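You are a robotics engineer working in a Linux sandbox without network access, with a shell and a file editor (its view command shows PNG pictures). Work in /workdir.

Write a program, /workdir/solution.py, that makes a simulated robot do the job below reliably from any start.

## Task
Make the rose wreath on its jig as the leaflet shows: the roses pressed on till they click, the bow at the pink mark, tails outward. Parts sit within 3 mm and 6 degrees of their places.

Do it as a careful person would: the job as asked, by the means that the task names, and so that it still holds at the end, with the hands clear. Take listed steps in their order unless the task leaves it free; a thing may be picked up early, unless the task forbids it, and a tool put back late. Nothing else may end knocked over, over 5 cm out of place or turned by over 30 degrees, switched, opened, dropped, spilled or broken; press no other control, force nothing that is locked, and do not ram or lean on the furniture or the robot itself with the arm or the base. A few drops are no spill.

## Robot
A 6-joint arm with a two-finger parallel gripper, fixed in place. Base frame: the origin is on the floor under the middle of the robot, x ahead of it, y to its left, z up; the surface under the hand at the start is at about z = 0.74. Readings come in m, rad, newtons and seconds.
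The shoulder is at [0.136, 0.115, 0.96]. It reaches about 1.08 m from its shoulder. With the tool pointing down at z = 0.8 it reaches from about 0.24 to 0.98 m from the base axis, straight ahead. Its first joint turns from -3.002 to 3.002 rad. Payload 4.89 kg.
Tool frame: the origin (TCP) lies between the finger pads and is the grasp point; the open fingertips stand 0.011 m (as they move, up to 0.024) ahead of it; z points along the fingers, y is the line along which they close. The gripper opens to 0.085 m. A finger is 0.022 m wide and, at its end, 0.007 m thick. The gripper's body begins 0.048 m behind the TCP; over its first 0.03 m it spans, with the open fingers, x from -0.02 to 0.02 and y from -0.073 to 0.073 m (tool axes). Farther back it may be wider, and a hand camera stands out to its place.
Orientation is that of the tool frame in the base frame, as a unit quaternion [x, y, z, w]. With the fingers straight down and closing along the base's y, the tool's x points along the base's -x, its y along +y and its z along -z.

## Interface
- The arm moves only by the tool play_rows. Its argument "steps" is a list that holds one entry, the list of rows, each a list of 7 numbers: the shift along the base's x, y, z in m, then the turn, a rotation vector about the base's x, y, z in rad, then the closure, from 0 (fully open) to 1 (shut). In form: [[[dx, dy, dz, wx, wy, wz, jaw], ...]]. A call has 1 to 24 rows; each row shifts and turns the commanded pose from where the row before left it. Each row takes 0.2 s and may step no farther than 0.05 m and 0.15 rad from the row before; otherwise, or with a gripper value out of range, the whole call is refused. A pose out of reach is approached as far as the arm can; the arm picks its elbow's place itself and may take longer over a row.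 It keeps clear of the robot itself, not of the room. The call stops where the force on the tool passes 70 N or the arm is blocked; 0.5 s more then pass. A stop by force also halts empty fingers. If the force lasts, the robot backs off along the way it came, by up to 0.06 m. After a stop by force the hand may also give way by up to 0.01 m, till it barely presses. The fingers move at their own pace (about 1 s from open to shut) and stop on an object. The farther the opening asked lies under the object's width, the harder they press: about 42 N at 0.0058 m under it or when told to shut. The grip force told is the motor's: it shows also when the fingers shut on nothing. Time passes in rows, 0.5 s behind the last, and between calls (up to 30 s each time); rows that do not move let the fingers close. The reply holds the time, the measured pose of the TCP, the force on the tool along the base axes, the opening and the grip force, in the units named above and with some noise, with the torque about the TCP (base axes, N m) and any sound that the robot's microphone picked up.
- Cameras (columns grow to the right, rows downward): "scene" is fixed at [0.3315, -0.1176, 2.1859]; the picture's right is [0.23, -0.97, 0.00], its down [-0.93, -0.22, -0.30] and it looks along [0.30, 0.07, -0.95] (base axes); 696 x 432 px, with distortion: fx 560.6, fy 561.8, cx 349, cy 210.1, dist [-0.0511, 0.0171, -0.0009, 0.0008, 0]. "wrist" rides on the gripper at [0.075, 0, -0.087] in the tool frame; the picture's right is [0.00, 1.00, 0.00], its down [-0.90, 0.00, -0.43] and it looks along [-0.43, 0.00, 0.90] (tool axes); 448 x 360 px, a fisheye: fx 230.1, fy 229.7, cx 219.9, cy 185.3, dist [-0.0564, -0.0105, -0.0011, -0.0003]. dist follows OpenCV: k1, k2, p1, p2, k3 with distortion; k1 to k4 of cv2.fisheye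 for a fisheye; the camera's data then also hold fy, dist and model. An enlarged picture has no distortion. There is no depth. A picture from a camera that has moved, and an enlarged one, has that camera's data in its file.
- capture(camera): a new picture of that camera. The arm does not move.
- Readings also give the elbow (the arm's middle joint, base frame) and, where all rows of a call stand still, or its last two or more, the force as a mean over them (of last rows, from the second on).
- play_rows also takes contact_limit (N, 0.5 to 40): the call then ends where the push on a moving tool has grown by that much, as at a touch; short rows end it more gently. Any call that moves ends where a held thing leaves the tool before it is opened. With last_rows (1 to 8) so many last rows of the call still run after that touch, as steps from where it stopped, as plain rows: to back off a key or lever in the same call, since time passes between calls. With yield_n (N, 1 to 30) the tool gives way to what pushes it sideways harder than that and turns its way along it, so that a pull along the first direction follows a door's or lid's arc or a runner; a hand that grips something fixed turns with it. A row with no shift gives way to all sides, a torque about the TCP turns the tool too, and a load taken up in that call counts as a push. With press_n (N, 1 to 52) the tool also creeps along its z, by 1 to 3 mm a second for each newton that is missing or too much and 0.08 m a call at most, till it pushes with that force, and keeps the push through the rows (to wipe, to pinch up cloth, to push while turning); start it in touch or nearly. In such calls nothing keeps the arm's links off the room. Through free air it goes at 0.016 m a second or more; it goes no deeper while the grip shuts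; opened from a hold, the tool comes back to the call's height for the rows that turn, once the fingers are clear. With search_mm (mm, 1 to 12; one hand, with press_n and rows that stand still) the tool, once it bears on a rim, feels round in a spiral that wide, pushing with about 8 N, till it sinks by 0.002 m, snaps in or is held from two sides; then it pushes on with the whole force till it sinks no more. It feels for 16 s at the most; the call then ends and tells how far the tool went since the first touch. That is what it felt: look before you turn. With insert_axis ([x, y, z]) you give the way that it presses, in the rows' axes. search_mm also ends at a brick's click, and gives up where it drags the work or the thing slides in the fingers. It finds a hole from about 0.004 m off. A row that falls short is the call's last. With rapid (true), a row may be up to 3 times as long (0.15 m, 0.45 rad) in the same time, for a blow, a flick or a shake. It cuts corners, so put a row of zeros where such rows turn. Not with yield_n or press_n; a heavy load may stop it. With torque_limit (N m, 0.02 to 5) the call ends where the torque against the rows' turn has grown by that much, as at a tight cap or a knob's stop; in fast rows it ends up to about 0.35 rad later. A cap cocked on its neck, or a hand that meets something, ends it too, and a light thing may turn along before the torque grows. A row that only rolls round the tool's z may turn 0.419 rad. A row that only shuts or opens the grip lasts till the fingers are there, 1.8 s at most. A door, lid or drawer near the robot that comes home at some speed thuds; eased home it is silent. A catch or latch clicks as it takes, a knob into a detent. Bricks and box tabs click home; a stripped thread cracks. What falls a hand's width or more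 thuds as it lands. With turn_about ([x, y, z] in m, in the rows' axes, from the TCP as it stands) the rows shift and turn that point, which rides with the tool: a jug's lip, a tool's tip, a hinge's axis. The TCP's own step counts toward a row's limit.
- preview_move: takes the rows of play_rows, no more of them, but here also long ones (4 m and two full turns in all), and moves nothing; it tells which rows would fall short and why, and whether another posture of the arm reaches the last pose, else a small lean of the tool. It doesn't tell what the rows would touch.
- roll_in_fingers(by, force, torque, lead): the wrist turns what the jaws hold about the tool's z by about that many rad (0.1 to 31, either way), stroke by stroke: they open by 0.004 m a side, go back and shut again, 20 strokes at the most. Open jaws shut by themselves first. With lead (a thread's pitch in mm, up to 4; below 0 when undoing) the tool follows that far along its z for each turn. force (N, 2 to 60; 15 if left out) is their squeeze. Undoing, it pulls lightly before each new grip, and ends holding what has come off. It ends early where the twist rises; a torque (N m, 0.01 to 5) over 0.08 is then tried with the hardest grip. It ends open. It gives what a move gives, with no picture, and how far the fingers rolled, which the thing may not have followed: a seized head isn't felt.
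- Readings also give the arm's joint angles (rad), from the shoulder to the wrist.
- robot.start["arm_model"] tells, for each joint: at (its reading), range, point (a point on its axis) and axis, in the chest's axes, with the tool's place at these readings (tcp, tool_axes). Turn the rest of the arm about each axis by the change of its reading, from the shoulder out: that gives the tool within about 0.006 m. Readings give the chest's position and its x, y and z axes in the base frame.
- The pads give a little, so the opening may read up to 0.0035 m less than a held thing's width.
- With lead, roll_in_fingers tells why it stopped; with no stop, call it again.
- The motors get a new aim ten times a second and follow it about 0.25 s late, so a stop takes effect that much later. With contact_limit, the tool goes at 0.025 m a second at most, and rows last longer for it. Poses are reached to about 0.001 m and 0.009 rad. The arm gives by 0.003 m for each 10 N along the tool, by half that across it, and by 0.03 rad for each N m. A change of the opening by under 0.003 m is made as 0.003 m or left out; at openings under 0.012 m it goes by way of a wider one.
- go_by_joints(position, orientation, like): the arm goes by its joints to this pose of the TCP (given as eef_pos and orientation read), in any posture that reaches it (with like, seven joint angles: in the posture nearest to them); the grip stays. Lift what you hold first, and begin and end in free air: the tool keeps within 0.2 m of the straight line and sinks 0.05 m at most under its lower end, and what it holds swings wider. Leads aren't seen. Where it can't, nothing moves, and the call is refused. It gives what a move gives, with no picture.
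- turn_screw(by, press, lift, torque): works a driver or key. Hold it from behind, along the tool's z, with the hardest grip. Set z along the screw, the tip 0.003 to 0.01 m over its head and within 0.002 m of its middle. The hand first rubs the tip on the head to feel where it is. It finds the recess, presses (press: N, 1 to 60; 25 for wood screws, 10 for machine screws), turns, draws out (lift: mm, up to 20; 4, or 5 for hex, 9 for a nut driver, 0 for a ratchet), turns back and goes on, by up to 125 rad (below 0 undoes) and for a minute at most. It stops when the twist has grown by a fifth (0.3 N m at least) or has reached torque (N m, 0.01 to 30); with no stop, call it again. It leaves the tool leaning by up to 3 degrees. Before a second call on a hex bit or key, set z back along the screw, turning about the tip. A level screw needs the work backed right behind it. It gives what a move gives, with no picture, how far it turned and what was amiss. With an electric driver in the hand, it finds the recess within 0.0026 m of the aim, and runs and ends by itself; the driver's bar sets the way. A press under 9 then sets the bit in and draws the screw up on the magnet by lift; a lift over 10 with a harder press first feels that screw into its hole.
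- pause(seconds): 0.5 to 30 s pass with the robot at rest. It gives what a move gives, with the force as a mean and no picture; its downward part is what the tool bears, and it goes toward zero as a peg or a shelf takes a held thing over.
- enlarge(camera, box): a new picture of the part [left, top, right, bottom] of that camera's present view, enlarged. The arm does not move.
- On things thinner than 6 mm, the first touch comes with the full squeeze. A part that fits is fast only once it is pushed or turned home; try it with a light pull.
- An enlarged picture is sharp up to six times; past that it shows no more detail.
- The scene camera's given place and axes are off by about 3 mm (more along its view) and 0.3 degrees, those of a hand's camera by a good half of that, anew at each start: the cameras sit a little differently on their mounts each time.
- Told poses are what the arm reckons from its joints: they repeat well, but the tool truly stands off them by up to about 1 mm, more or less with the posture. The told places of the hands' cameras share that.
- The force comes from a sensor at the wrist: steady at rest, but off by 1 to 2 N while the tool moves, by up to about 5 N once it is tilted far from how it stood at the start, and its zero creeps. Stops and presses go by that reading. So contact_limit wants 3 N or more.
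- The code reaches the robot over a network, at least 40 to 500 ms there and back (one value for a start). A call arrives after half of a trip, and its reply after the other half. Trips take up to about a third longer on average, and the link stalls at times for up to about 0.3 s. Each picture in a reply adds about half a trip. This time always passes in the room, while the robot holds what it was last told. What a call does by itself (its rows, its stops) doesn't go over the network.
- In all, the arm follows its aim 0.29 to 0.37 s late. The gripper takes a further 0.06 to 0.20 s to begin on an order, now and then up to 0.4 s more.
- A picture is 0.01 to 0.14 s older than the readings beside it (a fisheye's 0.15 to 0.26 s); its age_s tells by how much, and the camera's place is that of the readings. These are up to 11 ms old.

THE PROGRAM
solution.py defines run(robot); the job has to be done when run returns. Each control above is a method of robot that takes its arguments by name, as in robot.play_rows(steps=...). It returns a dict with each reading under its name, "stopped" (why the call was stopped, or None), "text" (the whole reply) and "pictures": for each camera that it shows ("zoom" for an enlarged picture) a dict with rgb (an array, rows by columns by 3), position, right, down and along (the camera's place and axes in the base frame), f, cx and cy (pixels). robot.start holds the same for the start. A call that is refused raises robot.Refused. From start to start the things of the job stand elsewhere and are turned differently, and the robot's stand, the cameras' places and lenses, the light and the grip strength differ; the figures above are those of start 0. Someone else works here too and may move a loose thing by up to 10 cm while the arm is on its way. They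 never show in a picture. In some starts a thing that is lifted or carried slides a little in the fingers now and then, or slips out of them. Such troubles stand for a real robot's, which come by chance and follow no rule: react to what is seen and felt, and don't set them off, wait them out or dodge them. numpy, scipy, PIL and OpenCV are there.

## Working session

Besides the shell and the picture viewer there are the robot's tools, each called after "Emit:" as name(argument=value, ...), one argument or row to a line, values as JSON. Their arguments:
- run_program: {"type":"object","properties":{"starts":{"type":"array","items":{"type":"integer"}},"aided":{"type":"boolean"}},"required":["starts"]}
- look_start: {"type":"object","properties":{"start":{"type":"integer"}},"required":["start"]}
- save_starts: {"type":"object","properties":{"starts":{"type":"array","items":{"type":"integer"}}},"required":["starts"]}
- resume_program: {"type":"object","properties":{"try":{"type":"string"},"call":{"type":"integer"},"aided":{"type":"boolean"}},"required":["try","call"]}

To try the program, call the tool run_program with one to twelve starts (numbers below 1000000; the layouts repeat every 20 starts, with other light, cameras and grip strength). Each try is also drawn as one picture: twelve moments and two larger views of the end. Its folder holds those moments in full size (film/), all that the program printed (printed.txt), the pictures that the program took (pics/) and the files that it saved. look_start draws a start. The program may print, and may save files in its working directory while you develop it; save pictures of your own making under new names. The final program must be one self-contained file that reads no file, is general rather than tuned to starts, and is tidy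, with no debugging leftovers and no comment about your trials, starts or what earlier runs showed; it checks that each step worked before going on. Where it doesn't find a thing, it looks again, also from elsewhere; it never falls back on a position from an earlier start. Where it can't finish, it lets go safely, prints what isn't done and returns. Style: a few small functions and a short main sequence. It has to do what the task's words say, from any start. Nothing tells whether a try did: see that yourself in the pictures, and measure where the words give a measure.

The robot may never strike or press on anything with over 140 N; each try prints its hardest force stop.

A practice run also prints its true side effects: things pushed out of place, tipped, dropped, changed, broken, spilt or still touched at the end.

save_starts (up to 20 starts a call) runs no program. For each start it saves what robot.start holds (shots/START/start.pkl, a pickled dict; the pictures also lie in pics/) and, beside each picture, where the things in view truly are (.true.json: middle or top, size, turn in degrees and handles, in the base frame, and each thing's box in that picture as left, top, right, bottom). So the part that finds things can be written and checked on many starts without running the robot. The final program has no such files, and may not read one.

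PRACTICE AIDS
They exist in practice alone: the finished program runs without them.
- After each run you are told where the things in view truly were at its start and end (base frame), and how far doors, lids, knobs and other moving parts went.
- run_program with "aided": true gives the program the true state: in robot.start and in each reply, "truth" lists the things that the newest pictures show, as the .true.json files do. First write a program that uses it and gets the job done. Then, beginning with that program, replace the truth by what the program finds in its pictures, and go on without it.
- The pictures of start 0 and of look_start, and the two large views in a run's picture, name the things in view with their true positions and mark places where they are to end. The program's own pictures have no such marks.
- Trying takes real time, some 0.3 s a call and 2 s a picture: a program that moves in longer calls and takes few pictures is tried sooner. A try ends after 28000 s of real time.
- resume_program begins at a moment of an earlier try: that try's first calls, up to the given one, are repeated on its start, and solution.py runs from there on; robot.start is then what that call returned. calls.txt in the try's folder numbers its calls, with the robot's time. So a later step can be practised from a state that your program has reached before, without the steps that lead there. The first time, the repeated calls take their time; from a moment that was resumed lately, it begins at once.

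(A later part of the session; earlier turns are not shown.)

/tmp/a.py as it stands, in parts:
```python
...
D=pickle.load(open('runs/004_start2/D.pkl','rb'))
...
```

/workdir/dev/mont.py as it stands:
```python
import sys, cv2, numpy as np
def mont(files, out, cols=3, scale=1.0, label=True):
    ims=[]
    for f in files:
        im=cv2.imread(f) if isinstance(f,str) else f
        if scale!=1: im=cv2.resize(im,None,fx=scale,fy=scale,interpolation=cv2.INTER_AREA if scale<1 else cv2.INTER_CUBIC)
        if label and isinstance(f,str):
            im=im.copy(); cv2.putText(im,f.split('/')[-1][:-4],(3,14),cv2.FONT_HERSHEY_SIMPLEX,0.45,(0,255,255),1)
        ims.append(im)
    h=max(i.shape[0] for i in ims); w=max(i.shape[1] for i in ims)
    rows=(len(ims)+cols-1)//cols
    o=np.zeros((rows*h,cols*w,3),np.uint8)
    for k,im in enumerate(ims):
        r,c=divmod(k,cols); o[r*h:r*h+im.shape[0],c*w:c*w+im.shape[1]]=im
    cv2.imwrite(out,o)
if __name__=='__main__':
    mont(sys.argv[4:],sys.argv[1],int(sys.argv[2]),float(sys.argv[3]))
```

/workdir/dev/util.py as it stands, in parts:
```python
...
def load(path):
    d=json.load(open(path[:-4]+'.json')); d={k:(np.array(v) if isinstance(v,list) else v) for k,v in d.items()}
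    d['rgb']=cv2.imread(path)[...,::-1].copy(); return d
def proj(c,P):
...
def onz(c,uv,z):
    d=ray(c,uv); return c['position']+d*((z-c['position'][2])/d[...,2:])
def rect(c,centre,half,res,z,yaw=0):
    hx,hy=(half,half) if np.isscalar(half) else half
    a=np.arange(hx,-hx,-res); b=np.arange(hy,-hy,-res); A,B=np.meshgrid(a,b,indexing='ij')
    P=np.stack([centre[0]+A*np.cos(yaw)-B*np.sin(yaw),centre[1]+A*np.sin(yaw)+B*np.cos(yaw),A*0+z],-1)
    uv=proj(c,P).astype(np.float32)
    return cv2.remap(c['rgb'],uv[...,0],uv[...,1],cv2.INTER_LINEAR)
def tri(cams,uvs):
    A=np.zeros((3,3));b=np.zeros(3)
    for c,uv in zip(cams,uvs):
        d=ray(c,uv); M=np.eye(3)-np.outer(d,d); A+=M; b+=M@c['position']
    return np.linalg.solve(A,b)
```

```bash
cd /workdir; cat >> /tmp/a.py <<'EOF'
print('----')
A=[c for k,v in D.items() if k!='grip' for c in v]
seen=set()
for c in A:
    if tuple(c['tp']) in seen: continue
    seen.add(tuple(c['tp']))
    R=Rot.from_quat(c['tq']).as_matrix()
    C=np.array([c['right'],c['down'],c['along']]).T
    C0=np.array([[0,1,0],[-0.9029,0,-0.4299],[-0.4299,0,0.9029]]).T
    Rc=C@C0.T
    print(np.round(c['q'],2),np.round((c['position']-c['tp']-Rc@[0.0755,0,-0.0866])*1000,1),np.round(np.degrees(Rot.from_matrix(Rc@c['cR'].T).as_rotvec()),2), np.round(np.degrees(Rot.from_matrix(R@c['cR'].T).as_rotvec()),2))
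EOF
python3 /tmp/a.py | sed -n '/----/,$p'
```

```text
----
[-0.16  0.7   0.    1.46  2.15  1.57 -0.16] [ 0.9  1.5 -0.3] [-0.04 -0.02  0.09] [0. 0. 0.]
[-0.16  0.69  0.    1.46  2.15  1.57  0.64] [ 0.9  0.8 -0.4] [-0.14 -0.02  0.19] [-0.04 -0.11  0.19]
[-0.16  0.7   0.    1.46  2.15  1.57  1.41] [ 0.7  0.8 -0.4] [-0.09  0.06 -0.04] [-0.16 -0.   -0.21]
[-0.16  0.7   0.    1.45  2.15  1.57  2.24] [ 0.5  0.8 -0.1] [-0.    0.1   0.22] [0.11 0.04 0.07]
[-0.16  0.69  0.    1.46  2.15  1.57 -0.96] [ 0.8  1.6 -0.3] [ 0.05 -0.07  0.12] [ 0.04 -0.11  0.06]
[-0.16  0.7   0.    1.45  2.15  1.57 -1.73] [ 0.5  1.6 -0.4] [ 0.1   0.03 -0.06] [ 0.16 -0.   -0.12]
[-0.16  0.7   0.    1.45  2.14  1.57 -2.56] [ 0.3  1.3 -0.2] [-0.01  0.16  0.13] [-0.07  0.15  0.04]
[-0.16  0.58  0.    1.36  1.95  1.57 -0.16] [ 1.1  1.4 -0.1] [-0.06 -0.2   0.02] [-0.11 -0.23 -0.11]
[-0.16  0.58  0.    1.36  1.94  1.57  0.64] [ 0.8  1.2 -0.1] [-0.22 -0.13  0.01] [-0.09 -0.21 -0.06]
[-0.16  0.58  0.    1.36  1.94  1.57  1.41] [ 0.7  1.  -0.2] [-0.25  0.03  0.2 ] [-0.16 -0.    0.12]
[-0.16  0.59  0.    1.35  1.94  1.57  2.24] [-0.   1.2 -0.2] [-0.15  0.16  0.11] [-0.19  0.17  0.07]
[-0.16  0.58  0.    1.36  1.95  1.57 -0.16] [ 1.1  1.5 -0.4] [-0.01 -0.24  0.04] [ 0.   -0.23  0.  ]
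[-0.16  0.58  0.    1.36  1.95  1.57 -0.96] [ 0.4  1.7 -0.1] [ 0.15 -0.15  0.02] [ 0.19 -0.17 -0.04]
[-0.16  0.58  0.    1.36  1.94  1.57 -1.73] [0.5 1.8 0.2] [ 0.22 -0.01 -0.05] [ 0.16 -0.   -0.12]
[-0.16  0.59  0.    1.35  1.94  1.57 -2.56] [-0.   1.7 -0.1] [0.13 0.18 0.19] [0.19 0.17 0.18]
[-0.21  0.48  0.    1.96  2.98  1.46 -0.18] [ 0.2  1.6 -0. ] [ 0.04 -0.14 -0.05] [ 0.03 -0.19 -0.11]
[-0.39  0.53  0.    1.71  2.36  1.02 -1.36] [ 0.1  1.4 -0.4] [ 0.08 -0.09 -0.01] [ 0.01 -0.14 -0.04]
[0.03 0.59 0.   1.68 2.57 2.05 0.96] [0.5 1.2 0. ] [-0.21  0.2   0.01] [-0.19  0.21 -0.07]
[-0.13  1.37  0.    0.03  0.98  1.62 -0.09] [ 1.   1.1 -0.4] [-0.68 -1.36 -1.15] [-0.61 -1.43 -1.15]
[-0.25  0.17  0.    1.91  2.09  1.57 -0.23] [ 0.8  1.2 -0.2] [-0.29 -1.16 -1.38] [-0.34 -1.15 -1.37]
[0.15 0.39 0.   1.65 1.92 1.56 0.17] [ 1.   1.4 -0.4] [-0.3  -1.47 -1.35] [-0.34 -1.48 -1.47]
[-0.14 -0.03  0.    2.44  2.78  1.11 -0.82] [0.6 1.5 0.2] [ 1.62 -0.53 -1.42] [ 1.6  -0.59 -1.5 ]
[0.52 0.23 0.   2.06 2.45 2.13 1.3 ] [ 0.6  1.4 -0.2] [-0.59 -1.42 -1.27] [-0.6  -1.39 -1.4 ]
[0.37 0.33 0.   2.66 3.73 1.83 0.3 ] [ 0.6  1.4 -0.2] [ 0.98 -1.38 -1.2 ] [ 0.98 -1.35 -1.22]
[-0.13  0.44  0.    1.6   1.92  1.58 -0.1 ] [ 0.7  1.5 -0.1] [-0.14 -1.29 -1.35] [-0.1  -1.26 -1.37]
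[-0.52  0.07  0.    2.3   2.54  1.01 -1.24] [0.2 1.1 0.2] [ 1.39 -0.52 -1.42] [ 1.32 -0.59 -1.44]
[0.13 0.2  0.   2.22 2.8  2.02 0.87] [0.5 1.3 0.1] [-0.5  -1.63 -1.24] [-0.44 -1.57 -1.33]
[-0.33  0.38  0.    2.76  3.89  1.35 -0.21] [0.2 1.6 0.3] [ 1.03 -1.28 -1.24] [ 1.02 -1.25 -1.32]
[-0.64  1.02  0.    0.68  1.6   1.64 -0.61] [ 0.7  1.5 -0.2] [-0.35 -1.34 -1.49] [-0.34 -1.37 -1.58]
[-0.93  0.75  0.    1.24  1.9   1.   -1.73] [0.6 1.4 0.2] [ 1.47 -0.66 -1.4 ] [ 1.44 -0.78 -1.57]
[-0.69  0.6   0.    1.72  2.9   1.64  0.12] [0.5 1.2 0.1] [-0.68 -1.37 -1.17] [-0.69 -1.43 -1.14]
[-1.    0.65  0.    1.9   3.05  0.95 -0.8 ] [0.4 1.7 0.1] [ 0.79 -1.32 -1.34] [ 0.81 -1.25 -1.41]
[0.32 1.26 0.   0.2  1.35 1.54 0.35] [ 1.1  1.3 -0.4] [-0.49 -1.62 -1.59] [-0.47 -1.6  -1.69]
[ 0.25  0.66  0.    1.59  2.77  1.28 -0.45] [ 0.3  1.7 -0.2] [ 1.35 -0.52 -1.21] [ 1.41 -0.58 -1.27]
[0.53 0.83 0.   1.2  2.29 2.1  1.13] [0.7 1.2 0.1] [-0.08 -0.02  0.  ] [0. 0. 0.]
[0.5  0.77 0.   1.72 3.18 1.91 0.37] [ 0.2  1.4 -0.1] [-0.33 -0.08  0.26] [-0.4  -0.12  0.09]
[-0.61  1.25  0.    0.09  1.32  1.58 -0.34] [0.7 1.3 0.2] [-0.63 -1.22 13.52] [-0.63 -1.12 13.48]
[-0.64  0.66  0.    1.42  2.56  1.51 -0.36] [0.9 1.4 0.1] [-6.22  1.64 11.93] [-6.16  1.71 11.89]
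[-0.49  0.75  0.    1.23  2.35  1.88  0.41] [0.9 1.1 0.1] [-3.48  5.24 12.11] [-3.48  5.33 12.08]
[-0.37  0.78  0.    1.52  2.98  2.18  0.38] [ 0.6  1.6 -0.1] [-5.04  9.    8.38] [-5.04  9.01  8.39]
[-0.81  0.64  0.    1.57  2.72  1.1  -0.92] [ 0.3  1.4 -0.1] [-8.25 -1.24 10.43] [-8.27 -1.21 10.41]
[ 0.24 -0.07  0.    1.69  1.57  2.29  1.43] [ 0.9  1.3 -0.6] [-2.84  8.5  10.  ] [-2.93  8.35  9.99]
[ 0.62 -0.26  0.    1.46  1.15  2.29  1.41] [0.2 1.3 0.1] [-6.03  6.9  10.03] [-6.04  6.92  9.84]
[-0.51 -0.2   0.    1.76  1.27  0.89 -2.24] [ 0.3  1.3 -0.3] [-0.07 -9.14 10.06] [-0.03 -9.11 10.  ]
[-1.18 -0.48  0.    1.47  0.53  0.99 -2.56] [ 0.2  1.4 -0.3] [-3.74 -8.31 10.11] [-3.78 -8.27 10.04]
[-1.   -0.63  0.    2.04  1.86  0.98 -1.09] [ 0.1  1.3 -0. ] [-8.77 -1.21  9.94] [-8.75 -1.28  9.89]
```

```bash
cd /workdir; cat > /tmp/b.py <<'EOF'
import sys; sys.path.insert(0,'/workdir/dev')
from util import *
from scipy.spatial.transform import Rotation as Rot
ims=[]
for i in range(20):
    s=pickle.load(open(f'shots/{i}/start.pkl','rb')); c=s['pictures']['wrist']
    R=Rot.from_quat(s['orientation']).as_matrix(); m=s['arm_model']
    Rm=np.array(m['tool_axes']).T
    print(i,np.round(R.T@(c['position']-s['eef_pos'])*1000,1),np.round(Rm.T@c['along'],4),np.round(Rm.T@c['right'],4),c['f'],c['cx'],c['cy'],c['dist'],m['point'][0], np.round((np.array(m['tcp'])+[0,0,.96]-s['eef_pos'])*1000,1))
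    ims.append(cv2.resize(np.hstack([c['rgb'][210:270,105:150,::-1],c['rgb'][210:270,290:335,::-1]]),None,fx=4,fy=4,interpolation=cv2.INTER_CUBIC))
    cv2.line(ims[-1],(0,40),(360,40),(0,255,0),1); cv2.line(ims[-1],(136,0),(136,240),(0,255,0),1)
mont(ims[:10],'/tmp/m.png',5)
EOF
python3 /tmp/b.py
```

```text
0 [ 75.6  -0.6 -86.5] [-0.4298 -0.      0.9029] [-1.e-04  1.e+00 -0.e+00] 230.1 219.9 185.3 [-0.0564 -0.0105 -0.0011 -0.0003] [0.06, 0.0, 0.0] [ 0.2  0.1 -0.1]
1 [ 75.3  -1.2 -86.7] [-4.308e-01  4.000e-04  9.025e-01] [ 0.e+00  1.e+00 -4.e-04] 230.1 219.9 185.3 [-0.0564 -0.0105 -0.0011 -0.0003] [0.06, 0.0, 0.0] [ 0.  0. -0.]
2 [ 74.7   1.3 -86.4] [-4.301e-01  4.000e-04  9.027e-01] [1.2e-03 1.0e+00 2.0e-04] 230.1 219.9 185.3 [-0.0564 -0.0105 -0.0011 -0.0003] [0.06, 0.0, 0.0] [ 0.  -0.1  0.1]
3 [ 75.9   0.5 -86.6] [-4.295e-01  7.000e-04  9.030e-01] [-0.001   1.     -0.0012] 230.1 219.9 185.3 [-0.0564 -0.0105 -0.0011 -0.0003] [0.06, 0.0, 0.0] [0.1 0.1 0. ]
4 [ 75.8   0.9 -86.6] [-4.306e-01  1.000e-04  9.026e-01] [7.e-04 1.e+00 3.e-04] 230.1 219.9 185.3 [-0.0564 -0.0105 -0.0011 -0.0003] [0.06, 0.0, 0.0] [ 0.  -0.1  0.1]
5 [ 76.3   0.4 -86.5] [-4.297e-01  1.000e-04  9.030e-01] [5.e-04 1.e+00 3.e-04] 230.1 219.9 185.3 [-0.0564 -0.0105 -0.0011 -0.0003] [0.06, 0.0, 0.0] [-0.1  0.  -0.1]
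6 [ 76.1   1.4 -86.1] [-4.289e-01 -1.000e-04  9.034e-01] [-1.7e-03  1.0e+00 -6.0e-04] 230.1 219.9 185.3 [-0.0564 -0.0105 -0.0011 -0.0003] [0.06, 0.0, 0.0] [-0.2  0.1 -0.1]
7 [ 73.9  -0.4 -86.7] [-0.4304  0.0011  0.9026] [-0.      1.     -0.0012] 230.1 219.9 185.3 [-0.0564 -0.0105 -0.0011 -0.0003] [0.06, 0.0, 0.0] [ 0.2 -0.1  0. ]
8 [ 73.7   0.1 -86.8] [-4.308e-01  9.000e-04  9.024e-01] [-2.0e-04  1.0e+00 -1.1e-03] 230.1 219.9 185.3 [-0.0564 -0.0105 -0.0011 -0.0003] [0.06, 0.0, 0.0] [ 0.  -0.1 -0.1]
9 [ 75.9   1.  -86.2] [-0.4293 -0.0012  0.9032] [-1.3e-03  1.0e+00  7.0e-04] 230.1 219.9 185.3 [-0.0564 -0.0105 -0.0011 -0.0003] [0.06, 0.0, 0.0] [ 0.   0.  -0.1]
10 [ 76.6  -0.3 -86.1] [-4.303e-01 -1.000e-04  9.027e-01] [1.2e-03 1.0e+00 6.0e-04] 230.1 219.9 185.3 [-0.0564 -0.0105 -0.0011 -0.0003] [0.06, 0.0, 0.0] [-0.1 -0.2 -0.1]
11 [ 74.7   1.4 -86.6] [-4.304e-01  9.000e-04  9.028e-01] [ 1.7e-03  1.0e+00 -1.0e-04] 230.1 219.9 185.3 [-0.0564 -0.0105 -0.0011 -0.0003] [0.06, 0.0, 0.0] [0.  0.  0.1]
12 [ 74.3  -0.9 -86.5] [-4.295e-01 -4.000e-04  9.031e-01] [-3.e-04  1.e+00  4.e-04] 230.1 219.9 185.3 [-0.0564 -0.0105 -0.0011 -0.0003] [0.06, 0.0, 0.0] [ 0.2  0.  -0.2]
13 [ 73.9   0.9 -86.3] [-4.298e-01 -6.000e-04  9.029e-01] [-1.e-04  1.e+00  6.e-04] 230.1 219.9 185.3 [-0.0564 -0.0105 -0.0011 -0.0003] [0.06, 0.0, 0.0] [-0.1  0.   0. ]
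14 [ 74.    0.4 -86.8] [-4.300e-01 -1.000e-04  9.028e-01] [7.e-04 1.e+00 4.e-04] 230.1 219.9 185.3 [-0.0564 -0.0105 -0.0011 -0.0003] [0.06, 0.0, 0.0] [-0.4  0.   0.2]
15 [ 73.8  -1.4 -86.4] [-0.4306 -0.0019  0.9025] [-0.0015  1.      0.0014] 230.1 219.9 185.3 [-0.0564 -0.0105 -0.0011 -0.0003] [0.06, 0.0, 0.0] [ 0.1 -0.1 -0.1]
16 [ 74.9   1.2 -86.7] [-0.4287  0.      0.9035] [4.e-04 1.e+00 2.e-04] 230.1 219.9 185.3 [-0.0564 -0.0105 -0.0011 -0.0003] [0.06, 0.0, 0.0] [0.  0.  0.1]
17 [ 75.6  -1.3 -86.7] [-0.4304 -0.0011  0.9026] [-2.3e-03  1.0e+00  1.0e-04] 230.1 219.9 185.3 [-0.0564 -0.0105 -0.0011 -0.0003] [0.06, 0.0, 0.0] [-0.1 -0.2  0. ]
18 [ 73.9  -0.4 -86.6] [-4.309e-01 -2.000e-04  9.024e-01] [6.e-04 1.e+00 5.e-04] 230.1 219.9 185.3 [-0.0564 -0.0105 -0.0011 -0.0003] [0.06, 0.0, 0.0] [ 0.  -0.1 -0. ]
19 [ 74.4  -0.7 -86.5] [-0.4308 -0.0014  0.9024] [-0.0015  1.      0.001 ] 230.1 219.9 185.3 [-0.0564 -0.0105 -0.0011 -0.0003] [0.06, 0.0, 0.0] [-0.1  0.3 -0.2]
```

View /tmp/m.png

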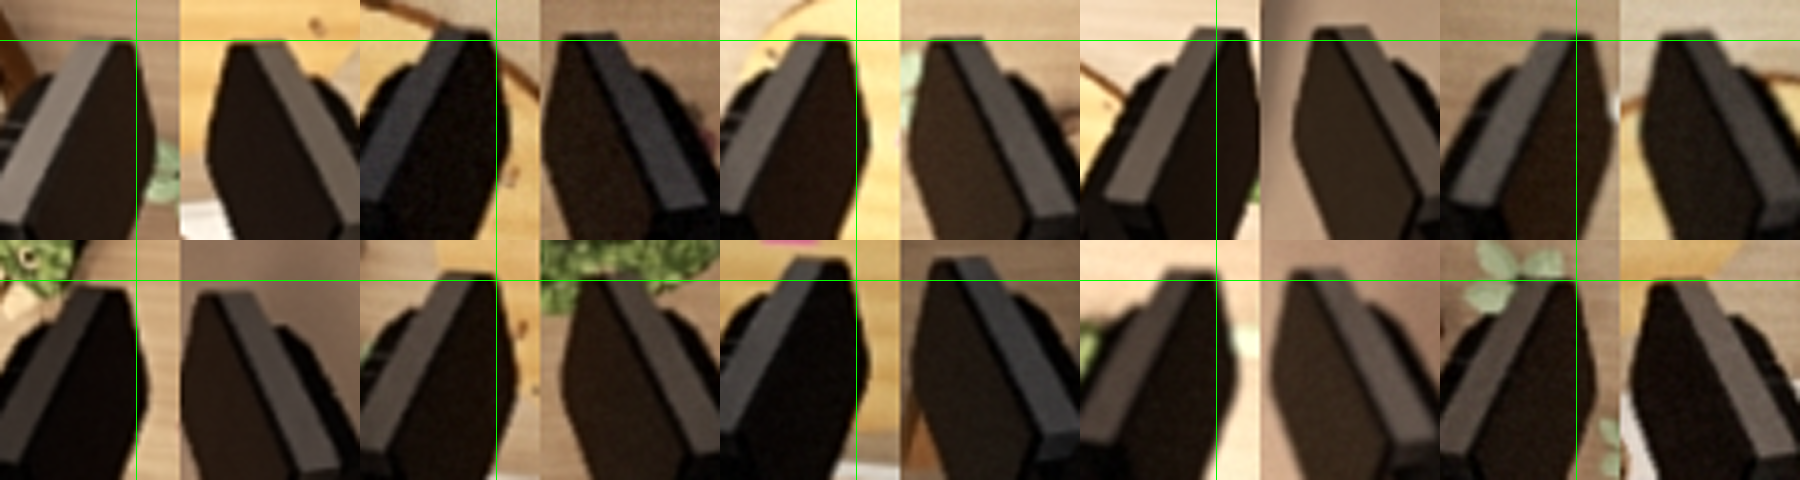

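```bash
cd /workdir; cat > /tmp/b.py <<'EOF'
import sys; sys.path.insert(0,'/workdir/dev')
from util import *
F=pickle.load(open('dev/F2.pkl','rb'))
R=F['room']
ims=[]
# rectify on vertical planes to find the cabinet face
def rectv(c,y,res=0.004):
    X,Z=np.meshgrid(np.arange(-0.1,1.4,res),np.arange(1.4,0.5,-res))
    uv=proj(c,np.stack([X,X*0+y,Z],-1)).astype(np.float32); return cv2.remap(c['rgb'],uv[...,0],uv[...,1],1)[...,::-1]
for y in (-0.54,-0.58,-0.62):
    for k in (0,1,4): 
        im=rectv(R[k],y).copy()
        for z in np.arange(0.6,1.4,0.1): cv2.line(im,(0,int((1.4-z)/.004)),(375,int((1.4-z)/.004)),(0,255,0),1)
        ims.append(im)
mont(ims,'/tmp/m.png',3,1.3)
ims=[]
for k in range(5):
    im=rect(R[k],(0.8,0),(0.55,0.7),0.0025,0.74)[...,::-1].copy()
    for y in np.arange(-0.6,0.61,0.1): cv2.line(im,(int((0.7-y)/.0025),0),(int((0.7-y)/.0025),440),(0,160,0),1)
    for x in np.arange(0.3,1.31,0.1): cv2.line(im,(0,int((1.35-x)/.0025)),(560,int((1.35-x)/.0025)),(0,160,0),1)
    ims.append(im)
mont(ims,'/tmp/m2.png',3)
EOF
python3 /tmp/b.py
```

```text
(no output)
```

View /tmp/m.png

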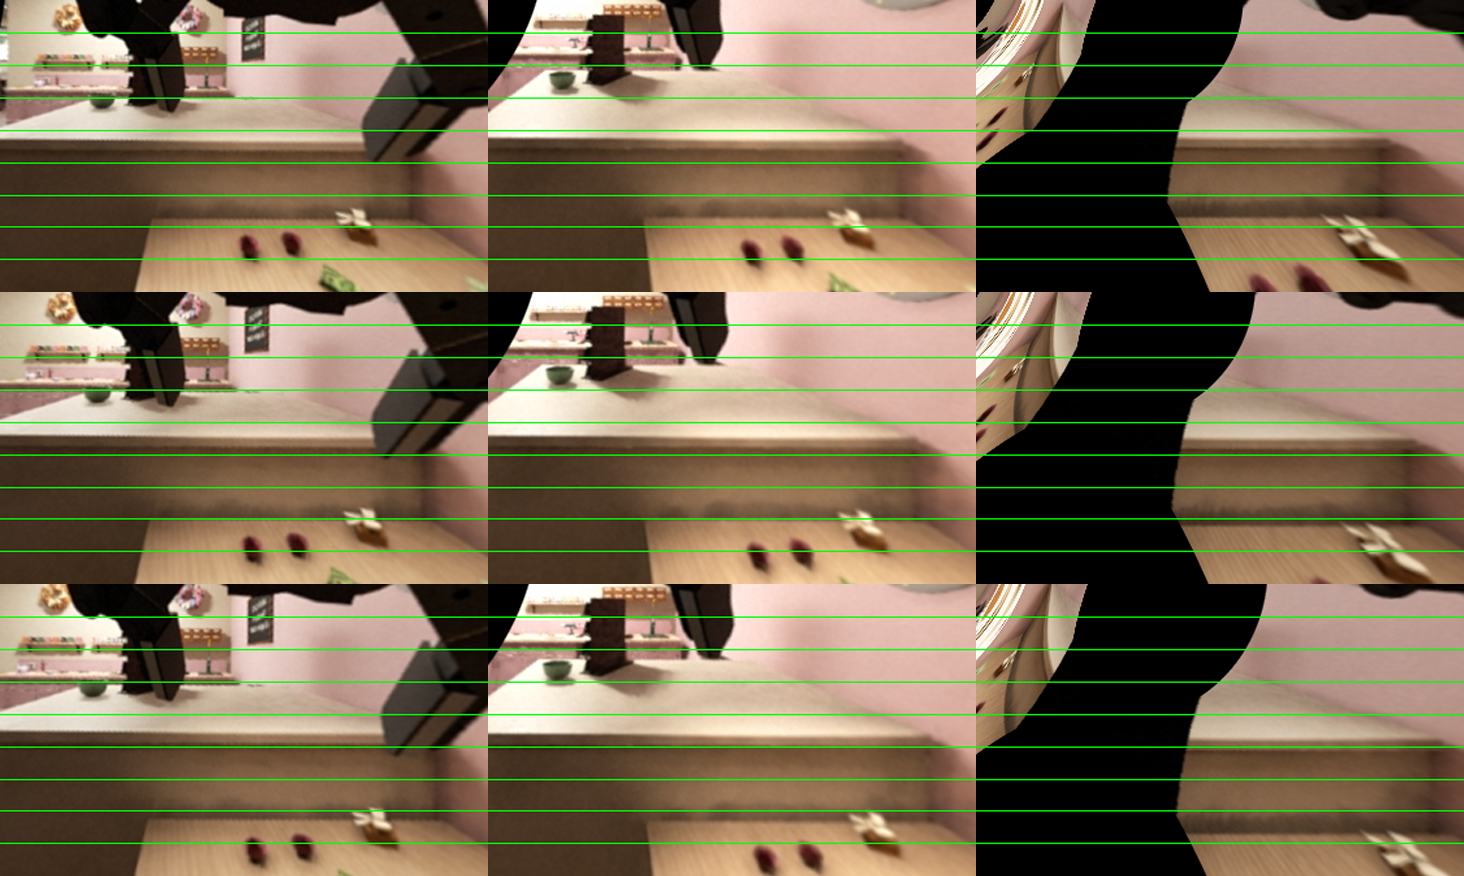

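View /tmp/m2.png

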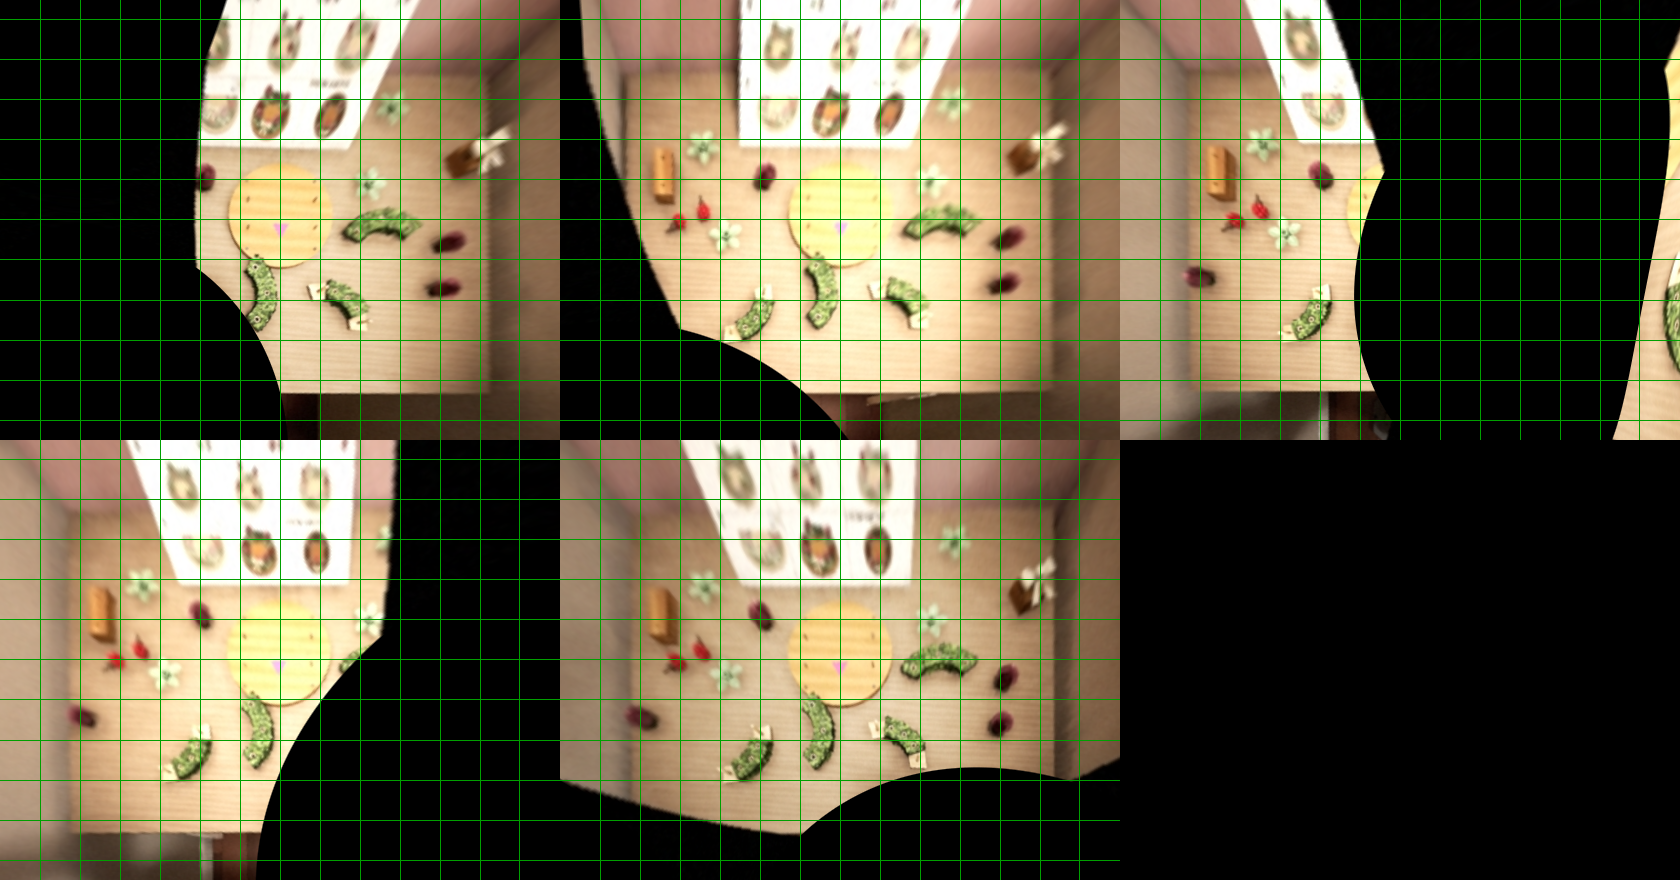

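```bash
cd /workdir
cat > /tmp/b.py <<'EOF'
import sys; sys.path.insert(0,'/workdir/dev')
from util import *
F=pickle.load(open('dev/F2.pkl','rb'))
def blobs(c,z,centre,half):
    im=rect(c,centre,half,0.0002,z).astype(np.float32)+3
    return im
def ringc(c,p):
    res=0.0002; im=rect(c,p,0.012,res,p[2]).astype(np.float32)+3
    f=np.clip(np.log(im[...,0]/im[...,1])+0.05,0,0.2)*np.clip(im[...,0]/120,0,1)
    y,x=np.mgrid[-40:41,-40:41]*res; r=np.hypot(x,y)
    k=np.exp(-((r-0.0048)/0.0012)**2); k-=k.mean()
    s=cv2.filter2D(f,-1,k.astype(np.float32)); i,j=np.unravel_index(s[20:-20,20:-20].argmax(),s[20:-20,20:-20].shape)
    return proj(c,[p[0]+0.012-(i+20)*res,p[1]+0.012-(j+20)*res,p[2]])
ims=[]
for n,c0,yaw,pts in (('dowelled boxwood arc',[0.557,0.222,0.762],-129,[(0.006,-0.031),(0.012,0),(0.006,0.031)]),('plain boxwood arc',[0.614,0.052,0.762],-88,[(-0.012,-0.064),(0.015,0),(-0.012,0.064)])):
    a=np.radians(yaw); R=np.array([[np.cos(a),-np.sin(a),0],[np.sin(a),np.cos(a),0],[0,0,1]])
    V=F[n]
    for k,pt in enumerate(pts):
        p=np.array(c0)+R@[*pt,0]; cs=[V[4*v+1+k] for v in range(3)]
        for it in range(3): p=tri(cs,[ringc(c,p) for c in cs])
        print(n,np.round((R.T@(p-c0))*1000,2),np.round(p,4),[np.round((onz(c,ringc(c,p),p[2])-p)[:2]*1000,2) for c in cs])
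        ims.append(rect(cs[0],p,0.012,0.0001,p[2],a)[...,::-1])
mont(ims,'/tmp/m.png',6)
ims=[]
V=F['dowelled boxwood arc']
for k in (1,3):
    a=np.radians(-129); R=np.array([[np.cos(a),-np.sin(a),0],[np.sin(a),np.cos(a),0],[0,0,1]])
    for z in (0.785,0.751):
        for v in range(3):
            im=rect(V[4*v+k],np.array([0.557,0.222,0])+R@[-0.012,0.064*(k-2),0],0.012 if z>.77 else 0.03,0.0001 if z>.77 else 0.00025,z,a)[...,::-1].copy(); cv2.line(im,(120,0),(120,240),(0,255,0)); cv2.line(im,(0,120),(240,120),(0,255,0)); ims.append(im)
V=F['pins']
for k in (0,1):
  for dx in (-0.031,0.031):
    for v in range(3):
        im=rect(V[2*v+k],[0.81+dx,0.0015+0.0846*(1-2*k)],0.012,0.0001,0.752)[...,::-1].copy(); cv2.line(im,(120,0),(120,240),(0,255,0)); cv2.line(im,(0,120),(240,120),(0,255,0)); ims.append(im)
mont(ims,'/tmp/m2.png',6)
EOF
python3 /tmp/b.py
```

```text
dowelled boxwood arc [  6.93 -34.27  -0.41] [0.526  0.2382 0.7616] [array([-0.39, -0.4 ]), array([0.4 , 0.22]), array([-0.18,  0.59])]
dowelled boxwood arc [12.1  -0.02 -2.04] [0.5494 0.2126 0.76  ] [array([-0., -0.]), array([ 0.59, -0.  ]), array([-0.76, -0.02])]
dowelled boxwood arc [ 5.32 34.17 -1.45] [0.5802 0.1964 0.7606] [array([-0.6 , -0.21]), array([0.4, 0. ]), array([0.22, 0.39])]
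plain boxwood arc [-12.15 -62.3   -1.  ] [0.5513 0.062  0.761 ] [array([-0.42, -0.01]), array([ 0.2 , -0.21]), array([0.19, 0.19])]
plain boxwood arc [13.18  1.24  0.15] [0.6157 0.0389 0.7622] [array([-0.61, -0.21]), array([-0.39, -0.41]), array([ 0.78, -0.01])]
plain boxwood arc [-12.99  63.26  -0.39] [0.6768 0.0672 0.7616] [array([ 0.19, -0.18]), array([-0.02, -0.04]), array([-0.05, -0.01])]
```

View /tmp/m.png

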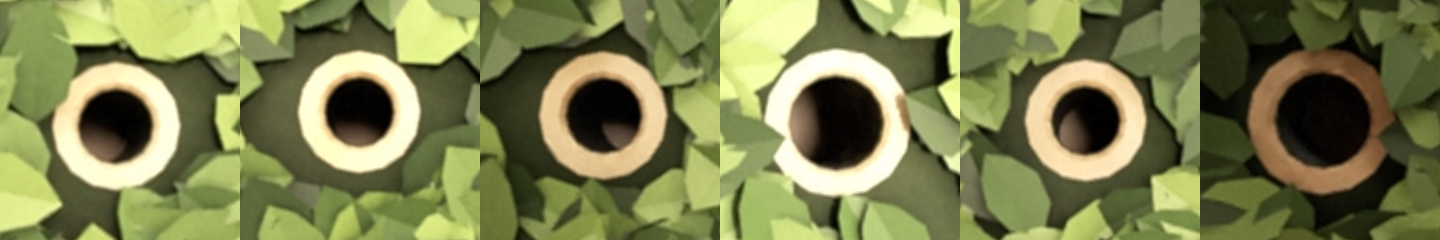

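View /tmp/m2.png

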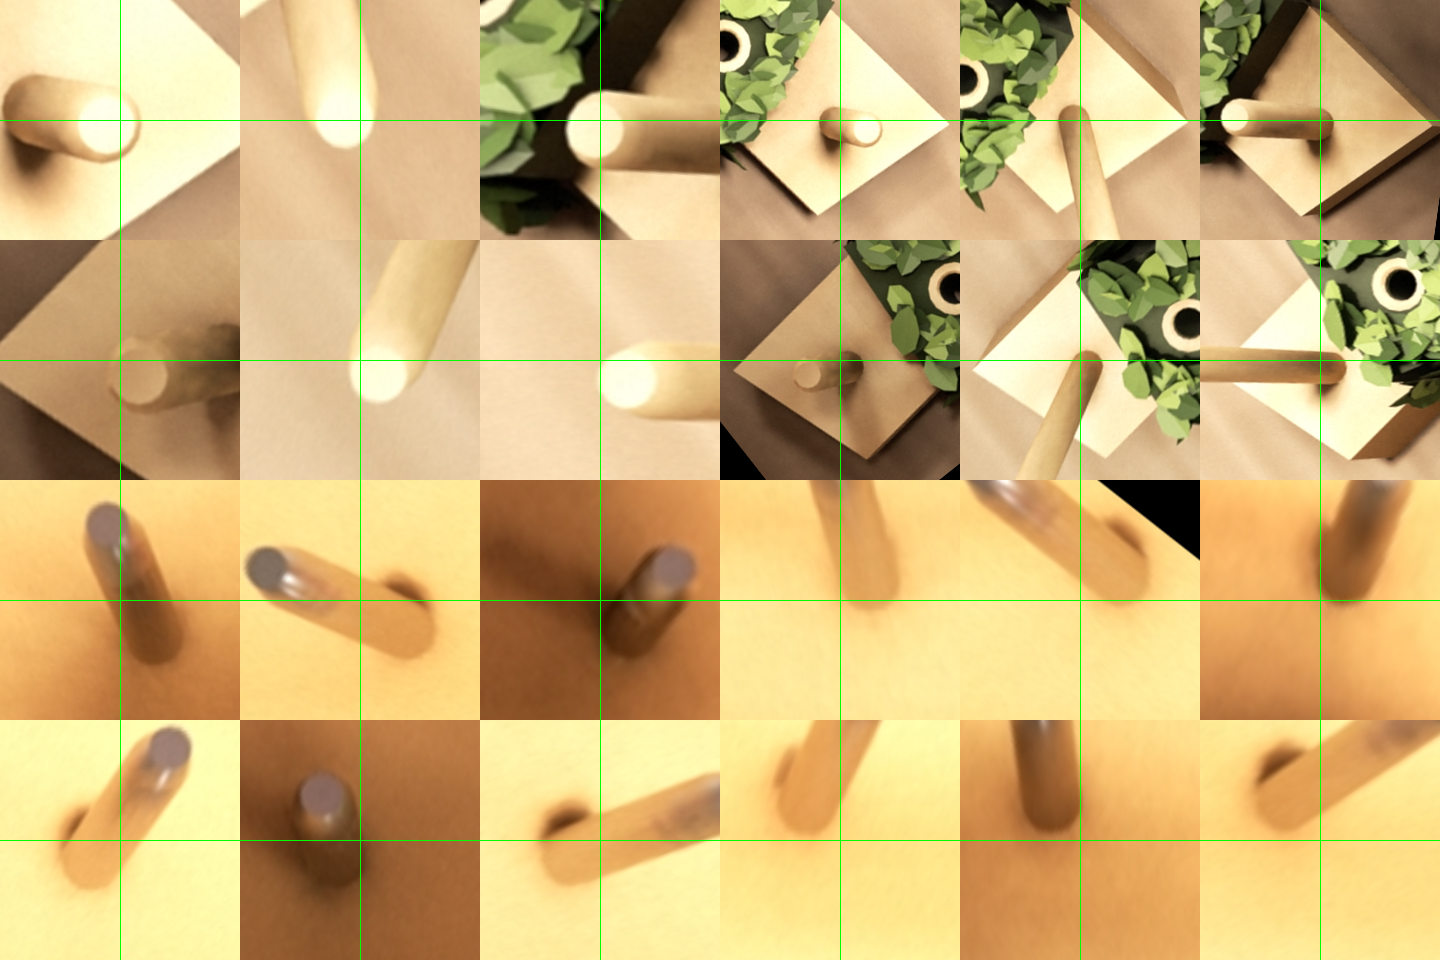

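```bash
cd /workdir
cat > /tmp/b.py <<'EOF'
import sys; sys.path.insert(0,'/workdir/dev')
from util import *
F=pickle.load(open('dev/F2.pkl','rb'))
ims=[]
for k in (4,6):
    c=F['grip'][k]; res=0.0005
    X,Z=np.meshgrid(np.arange(-0.13,0.1,res),np.arange(0.17,-0.04,-res))
    uv=proj(c,np.stack([X,X*0,Z],-1)+c['tp']).astype(np.float32); im=cv2.remap(c['rgb'],uv[...,0],uv[...,1],1)[...,::-1].copy()
    im=cv2.convertScaleAbs(im,alpha=1.6,beta=20)
    for x in np.arange(-0.12,0.1,0.02): cv2.line(im,(int(round((x+0.13)/res)),0),(int(round((x+0.13)/res)),500),(0,160,0) if abs(x)>.001 else (255,0,0),1)
    for z in np.arange(-0.04,0.17,0.02): cv2.line(im,(0,int(round((0.17-z)/res))),(500,int(round((0.17-z)/res))),(0,160,0) if abs(z)>.001 else (255,0,0),1)
    ims.append(im)
mont(ims,'/tmp/m.png',2)
ims=[]
for i in range(20):
    s=pickle.load(open(f'shots/{i}/start.pkl','rb')); S=[]
    for n in ('scene','wrist'):
        c=s['pictures'][n]; res=0.005
        im=cv2.GaussianBlur(rect(c,(0.5,0),(0.7,1.0),res,0.752).astype(np.float32),(0,0),1)
        y=(im[...,1]-im[...,2])/(im[...,1]+30)+0.0
        y=y*np.clip(im.sum(-1)/300,0,1)
        a,b=np.mgrid[-34:35,-34:35]*res; r=np.hypot(a,b)
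        k=(r<0.12)/(r<0.12).sum()-((r>0.135)&(r<0.17))/((r>0.135)&(r<0.17)).sum()
        sc=cv2.filter2D(y,-1,k.astype(np.float32)); S.append(sc)
        u,v=np.unravel_index(sc.argmax(),sc.shape)
        sc2=sc.copy(); cv2.circle(sc2,(int(v),int(u)),30,0,-1)
        print(i,n,np.round([1.2-u*res,1.0-v*res,sc.max(),sc2.max()],3),end=' ')
    sc=S[0]+S[1];u,v=np.unravel_index(sc.argmax(),sc.shape);sc2=sc.copy(); cv2.circle(sc2,(int(v),int(u)),30,0,-1);print(np.round([1.2-u*res,1.0-v*res,sc.max(),sc2.max()],3))
EOF
python3 /tmp/b.py
```

```text
0 scene [ 0.765 -0.045  0.157  0.084] 0 wrist [ 0.76  -0.055  0.128  0.083] [ 0.76  -0.05   0.282  0.131]
1 scene [ 0.77  -0.005  0.101  0.093] 1 wrist [0.88  0.34  0.114 0.106] [0.42  0.375 0.172 0.146]
2 scene [0.81  0.005 0.098 0.084] 2 wrist [0.85  0.04  0.124 0.106] [0.85  0.035 0.201 0.161]
3 scene [ 0.77  -0.1    0.1    0.099] 3 wrist [ 0.725 -0.115  0.102  0.097] [ 0.75  -0.105  0.175  0.136]
4 scene [ 0.775 -0.095  0.1    0.085] 4 wrist [ 0.8   -0.18   0.11   0.092] [ 0.865 -0.125  0.15   0.136]
5 scene [ 0.76 -0.1   0.11  0.1 ] 5 wrist [0.835 0.14  0.118 0.112] [0.82  0.305 0.161 0.124]
6 scene [0.915 0.075 0.099 0.09 ] 6 wrist [0.81  0.055 0.146 0.102] [0.82  0.055 0.228 0.156]
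7 scene [ 0.77  -0.1    0.138  0.092] 7 wrist [ 0.75  -0.1    0.086  0.085] [ 0.76  -0.1    0.219  0.155]
8 scene [ 0.77  -0.145  0.112  0.093] 8 wrist [0.775 0.27  0.091 0.079] [0.775 0.285 0.118 0.101]
9 scene [0.775 0.22  0.124 0.086] 9 wrist [0.765 0.195 0.143 0.1  ] [0.77  0.2   0.259 0.152]
10 scene [ 0.885 -0.09   0.143  0.111] 10 wrist [ 0.765 -0.055  0.157  0.082] [ 0.79  -0.05   0.22   0.147]
11 scene [ 0.83  -0.05   0.096  0.068] 11 wrist [ 0.74  -0.395  0.117  0.102] [ 0.73  -0.375  0.157  0.131]
12 scene [ 0.76  -0.1    0.101  0.081] 12 wrist [ 0.775 -0.12   0.129  0.101] [ 0.765 -0.105  0.224  0.144]
13 scene [ 0.82  -0.105  0.107  0.074] 13 wrist [ 0.83  -0.145  0.126  0.12 ] [ 0.825 -0.12   0.206  0.147]
14 scene [ 0.475 -0.615  0.115  0.08 ] 14 wrist [ 0.48  -0.61   0.119  0.091] [ 0.475 -0.615  0.233  0.128]
15 scene [ 0.615 -0.47   0.138  0.077] 15 wrist [ 0.61  -0.47   0.136  0.1  ] [ 0.615 -0.47   0.273  0.15 ]
16 scene [ 0.755 -0.1    0.136  0.071] 16 wrist [ 0.705 -0.1    0.121  0.106] [ 0.74  -0.1    0.233  0.157]
17 scene [0.765 0.    0.119 0.089] 17 wrist [ 0.75  -0.01   0.173  0.076] [ 0.755 -0.005  0.285  0.116]
18 scene [ 0.615 -0.465  0.114  0.08 ] 18 wrist [ 0.715 -0.41   0.114  0.08 ] [ 0.605 -0.46   0.18   0.12 ]
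19 scene [ 0.78  -0.055  0.098  0.096] 19 wrist [ 0.68  -0.135  0.078  0.068] [ 0.935 -0.475  0.122  0.118]
```

View /tmp/m.png

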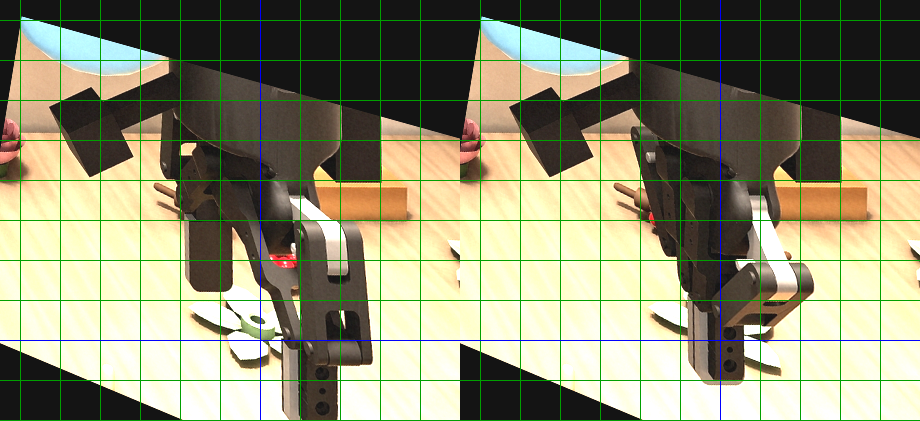

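```bash
cd /workdir
cat > /tmp/b.py <<'EOF'
import sys; sys.path.insert(0,'/workdir/dev')
from util import *
ims=[]
for i in range(20):
    s=pickle.load(open(f'shots/{i}/start.pkl','rb')); S=[]
    for n in ('scene','wrist'):
        c=s['pictures'][n]; res=0.004
        im=cv2.GaussianBlur(rect(c,(0.5,0),(0.7,1.0),res,0.752).astype(np.float32),(0,0),1.2)
        p=np.minimum(im[...,2],im[...,0])-im[...,1]
        a,b=np.mgrid[-15:16,-15:16]*res; r=np.hypot(a,b)
        sc=p-cv2.dilate(p,((r>0.036)&(r<0.055)).astype(np.uint8))
        sc=np.minimum(sc,im[...,0]*0.7)
        u,v=np.unravel_index(sc.argmax(),sc.shape)
        sc2=sc.copy(); cv2.circle(sc2,(int(v),int(u)),10,0,-1)
        print(i,n,np.round([1.2-u*res,1.0-v*res,sc.max(),sc2.max()],3).tolist(),end=' ')
    print()
EOF
python3 /tmp/b.py
```

```text
0 scene [0.72, -0.044, 91.41, 28.409] 0 wrist [0.724, -0.052, 128.041, 22.293] 
1 scene [0.728, -0.004, 91.419, 34.586] 1 wrist [0.784, 0.216, 31.845, 24.22] 
2 scene [0.776, 0.008, 97.394, 14.783] 2 wrist [0.776, 0.0, 50.781, 20.839] 
3 scene [0.728, -0.1, 88.128, 32.834] 3 wrist [0.72, -0.1, 55.453, 29.799] 
4 scene [0.732, -0.1, 94.941, 29.517] 4 wrist [0.476, -0.356, 20.203, 10.116] 
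5 scene [0.72, -0.1, 96.908, 35.667] 5 wrist [0.724, -0.104, 19.333, 17.329] 
6 scene [0.784, 0.06, 41.675, 32.183] 6 wrist [0.772, 0.048, 107.104, 23.107] 
7 scene [0.728, -0.104, 102.771, 25.103] 7 wrist [0.724, -0.104, 53.68, 19.619] 
8 scene [0.728, -0.144, 106.713, 27.997] 8 wrist [0.796, 0.044, 11.475, 10.229] 
9 scene [0.732, 0.196, 46.18, 34.278] 9 wrist [0.724, 0.196, 95.926, 25.419] 
10 scene [0.624, -0.26, 38.727, 32.086] 10 wrist [0.724, -0.056, 111.398, 24.163] 
11 scene [0.78, -0.052, 92.568, 39.715] 11 wrist [0.892, 0.104, 26.792, 15.637] 
12 scene [0.72, -0.1, 88.144, 28.721] 12 wrist [0.728, -0.108, 70.889, 20.122] 
13 scene [0.772, -0.104, 97.607, 35.629] 13 wrist [0.768, -0.1, 49.429, 23.493] 
14 scene [0.444, -0.588, 99.63, 38.329] 14 wrist [0.448, -0.584, 76.793, 23.847] 
15 scene [0.588, -0.444, 108.414, 30.023] 15 wrist [0.584, -0.444, 111.409, 25.365] 
16 scene [0.72, -0.092, 113.451, 24.575] 16 wrist [0.712, -0.1, 53.846, 13.675] 
17 scene [0.724, -0.004, 99.709, 27.619] 17 wrist [0.724, -0.004, 102.791, 10.947] 
18 scene [0.584, -0.436, 106.889, 31.853] 18 wrist [0.584, -0.44, 54.889, 7.086] 
19 scene [0.736, -0.056, 83.409, 32.449] 19 wrist [0.84, 0.156, 27.511, 23.877] 
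```

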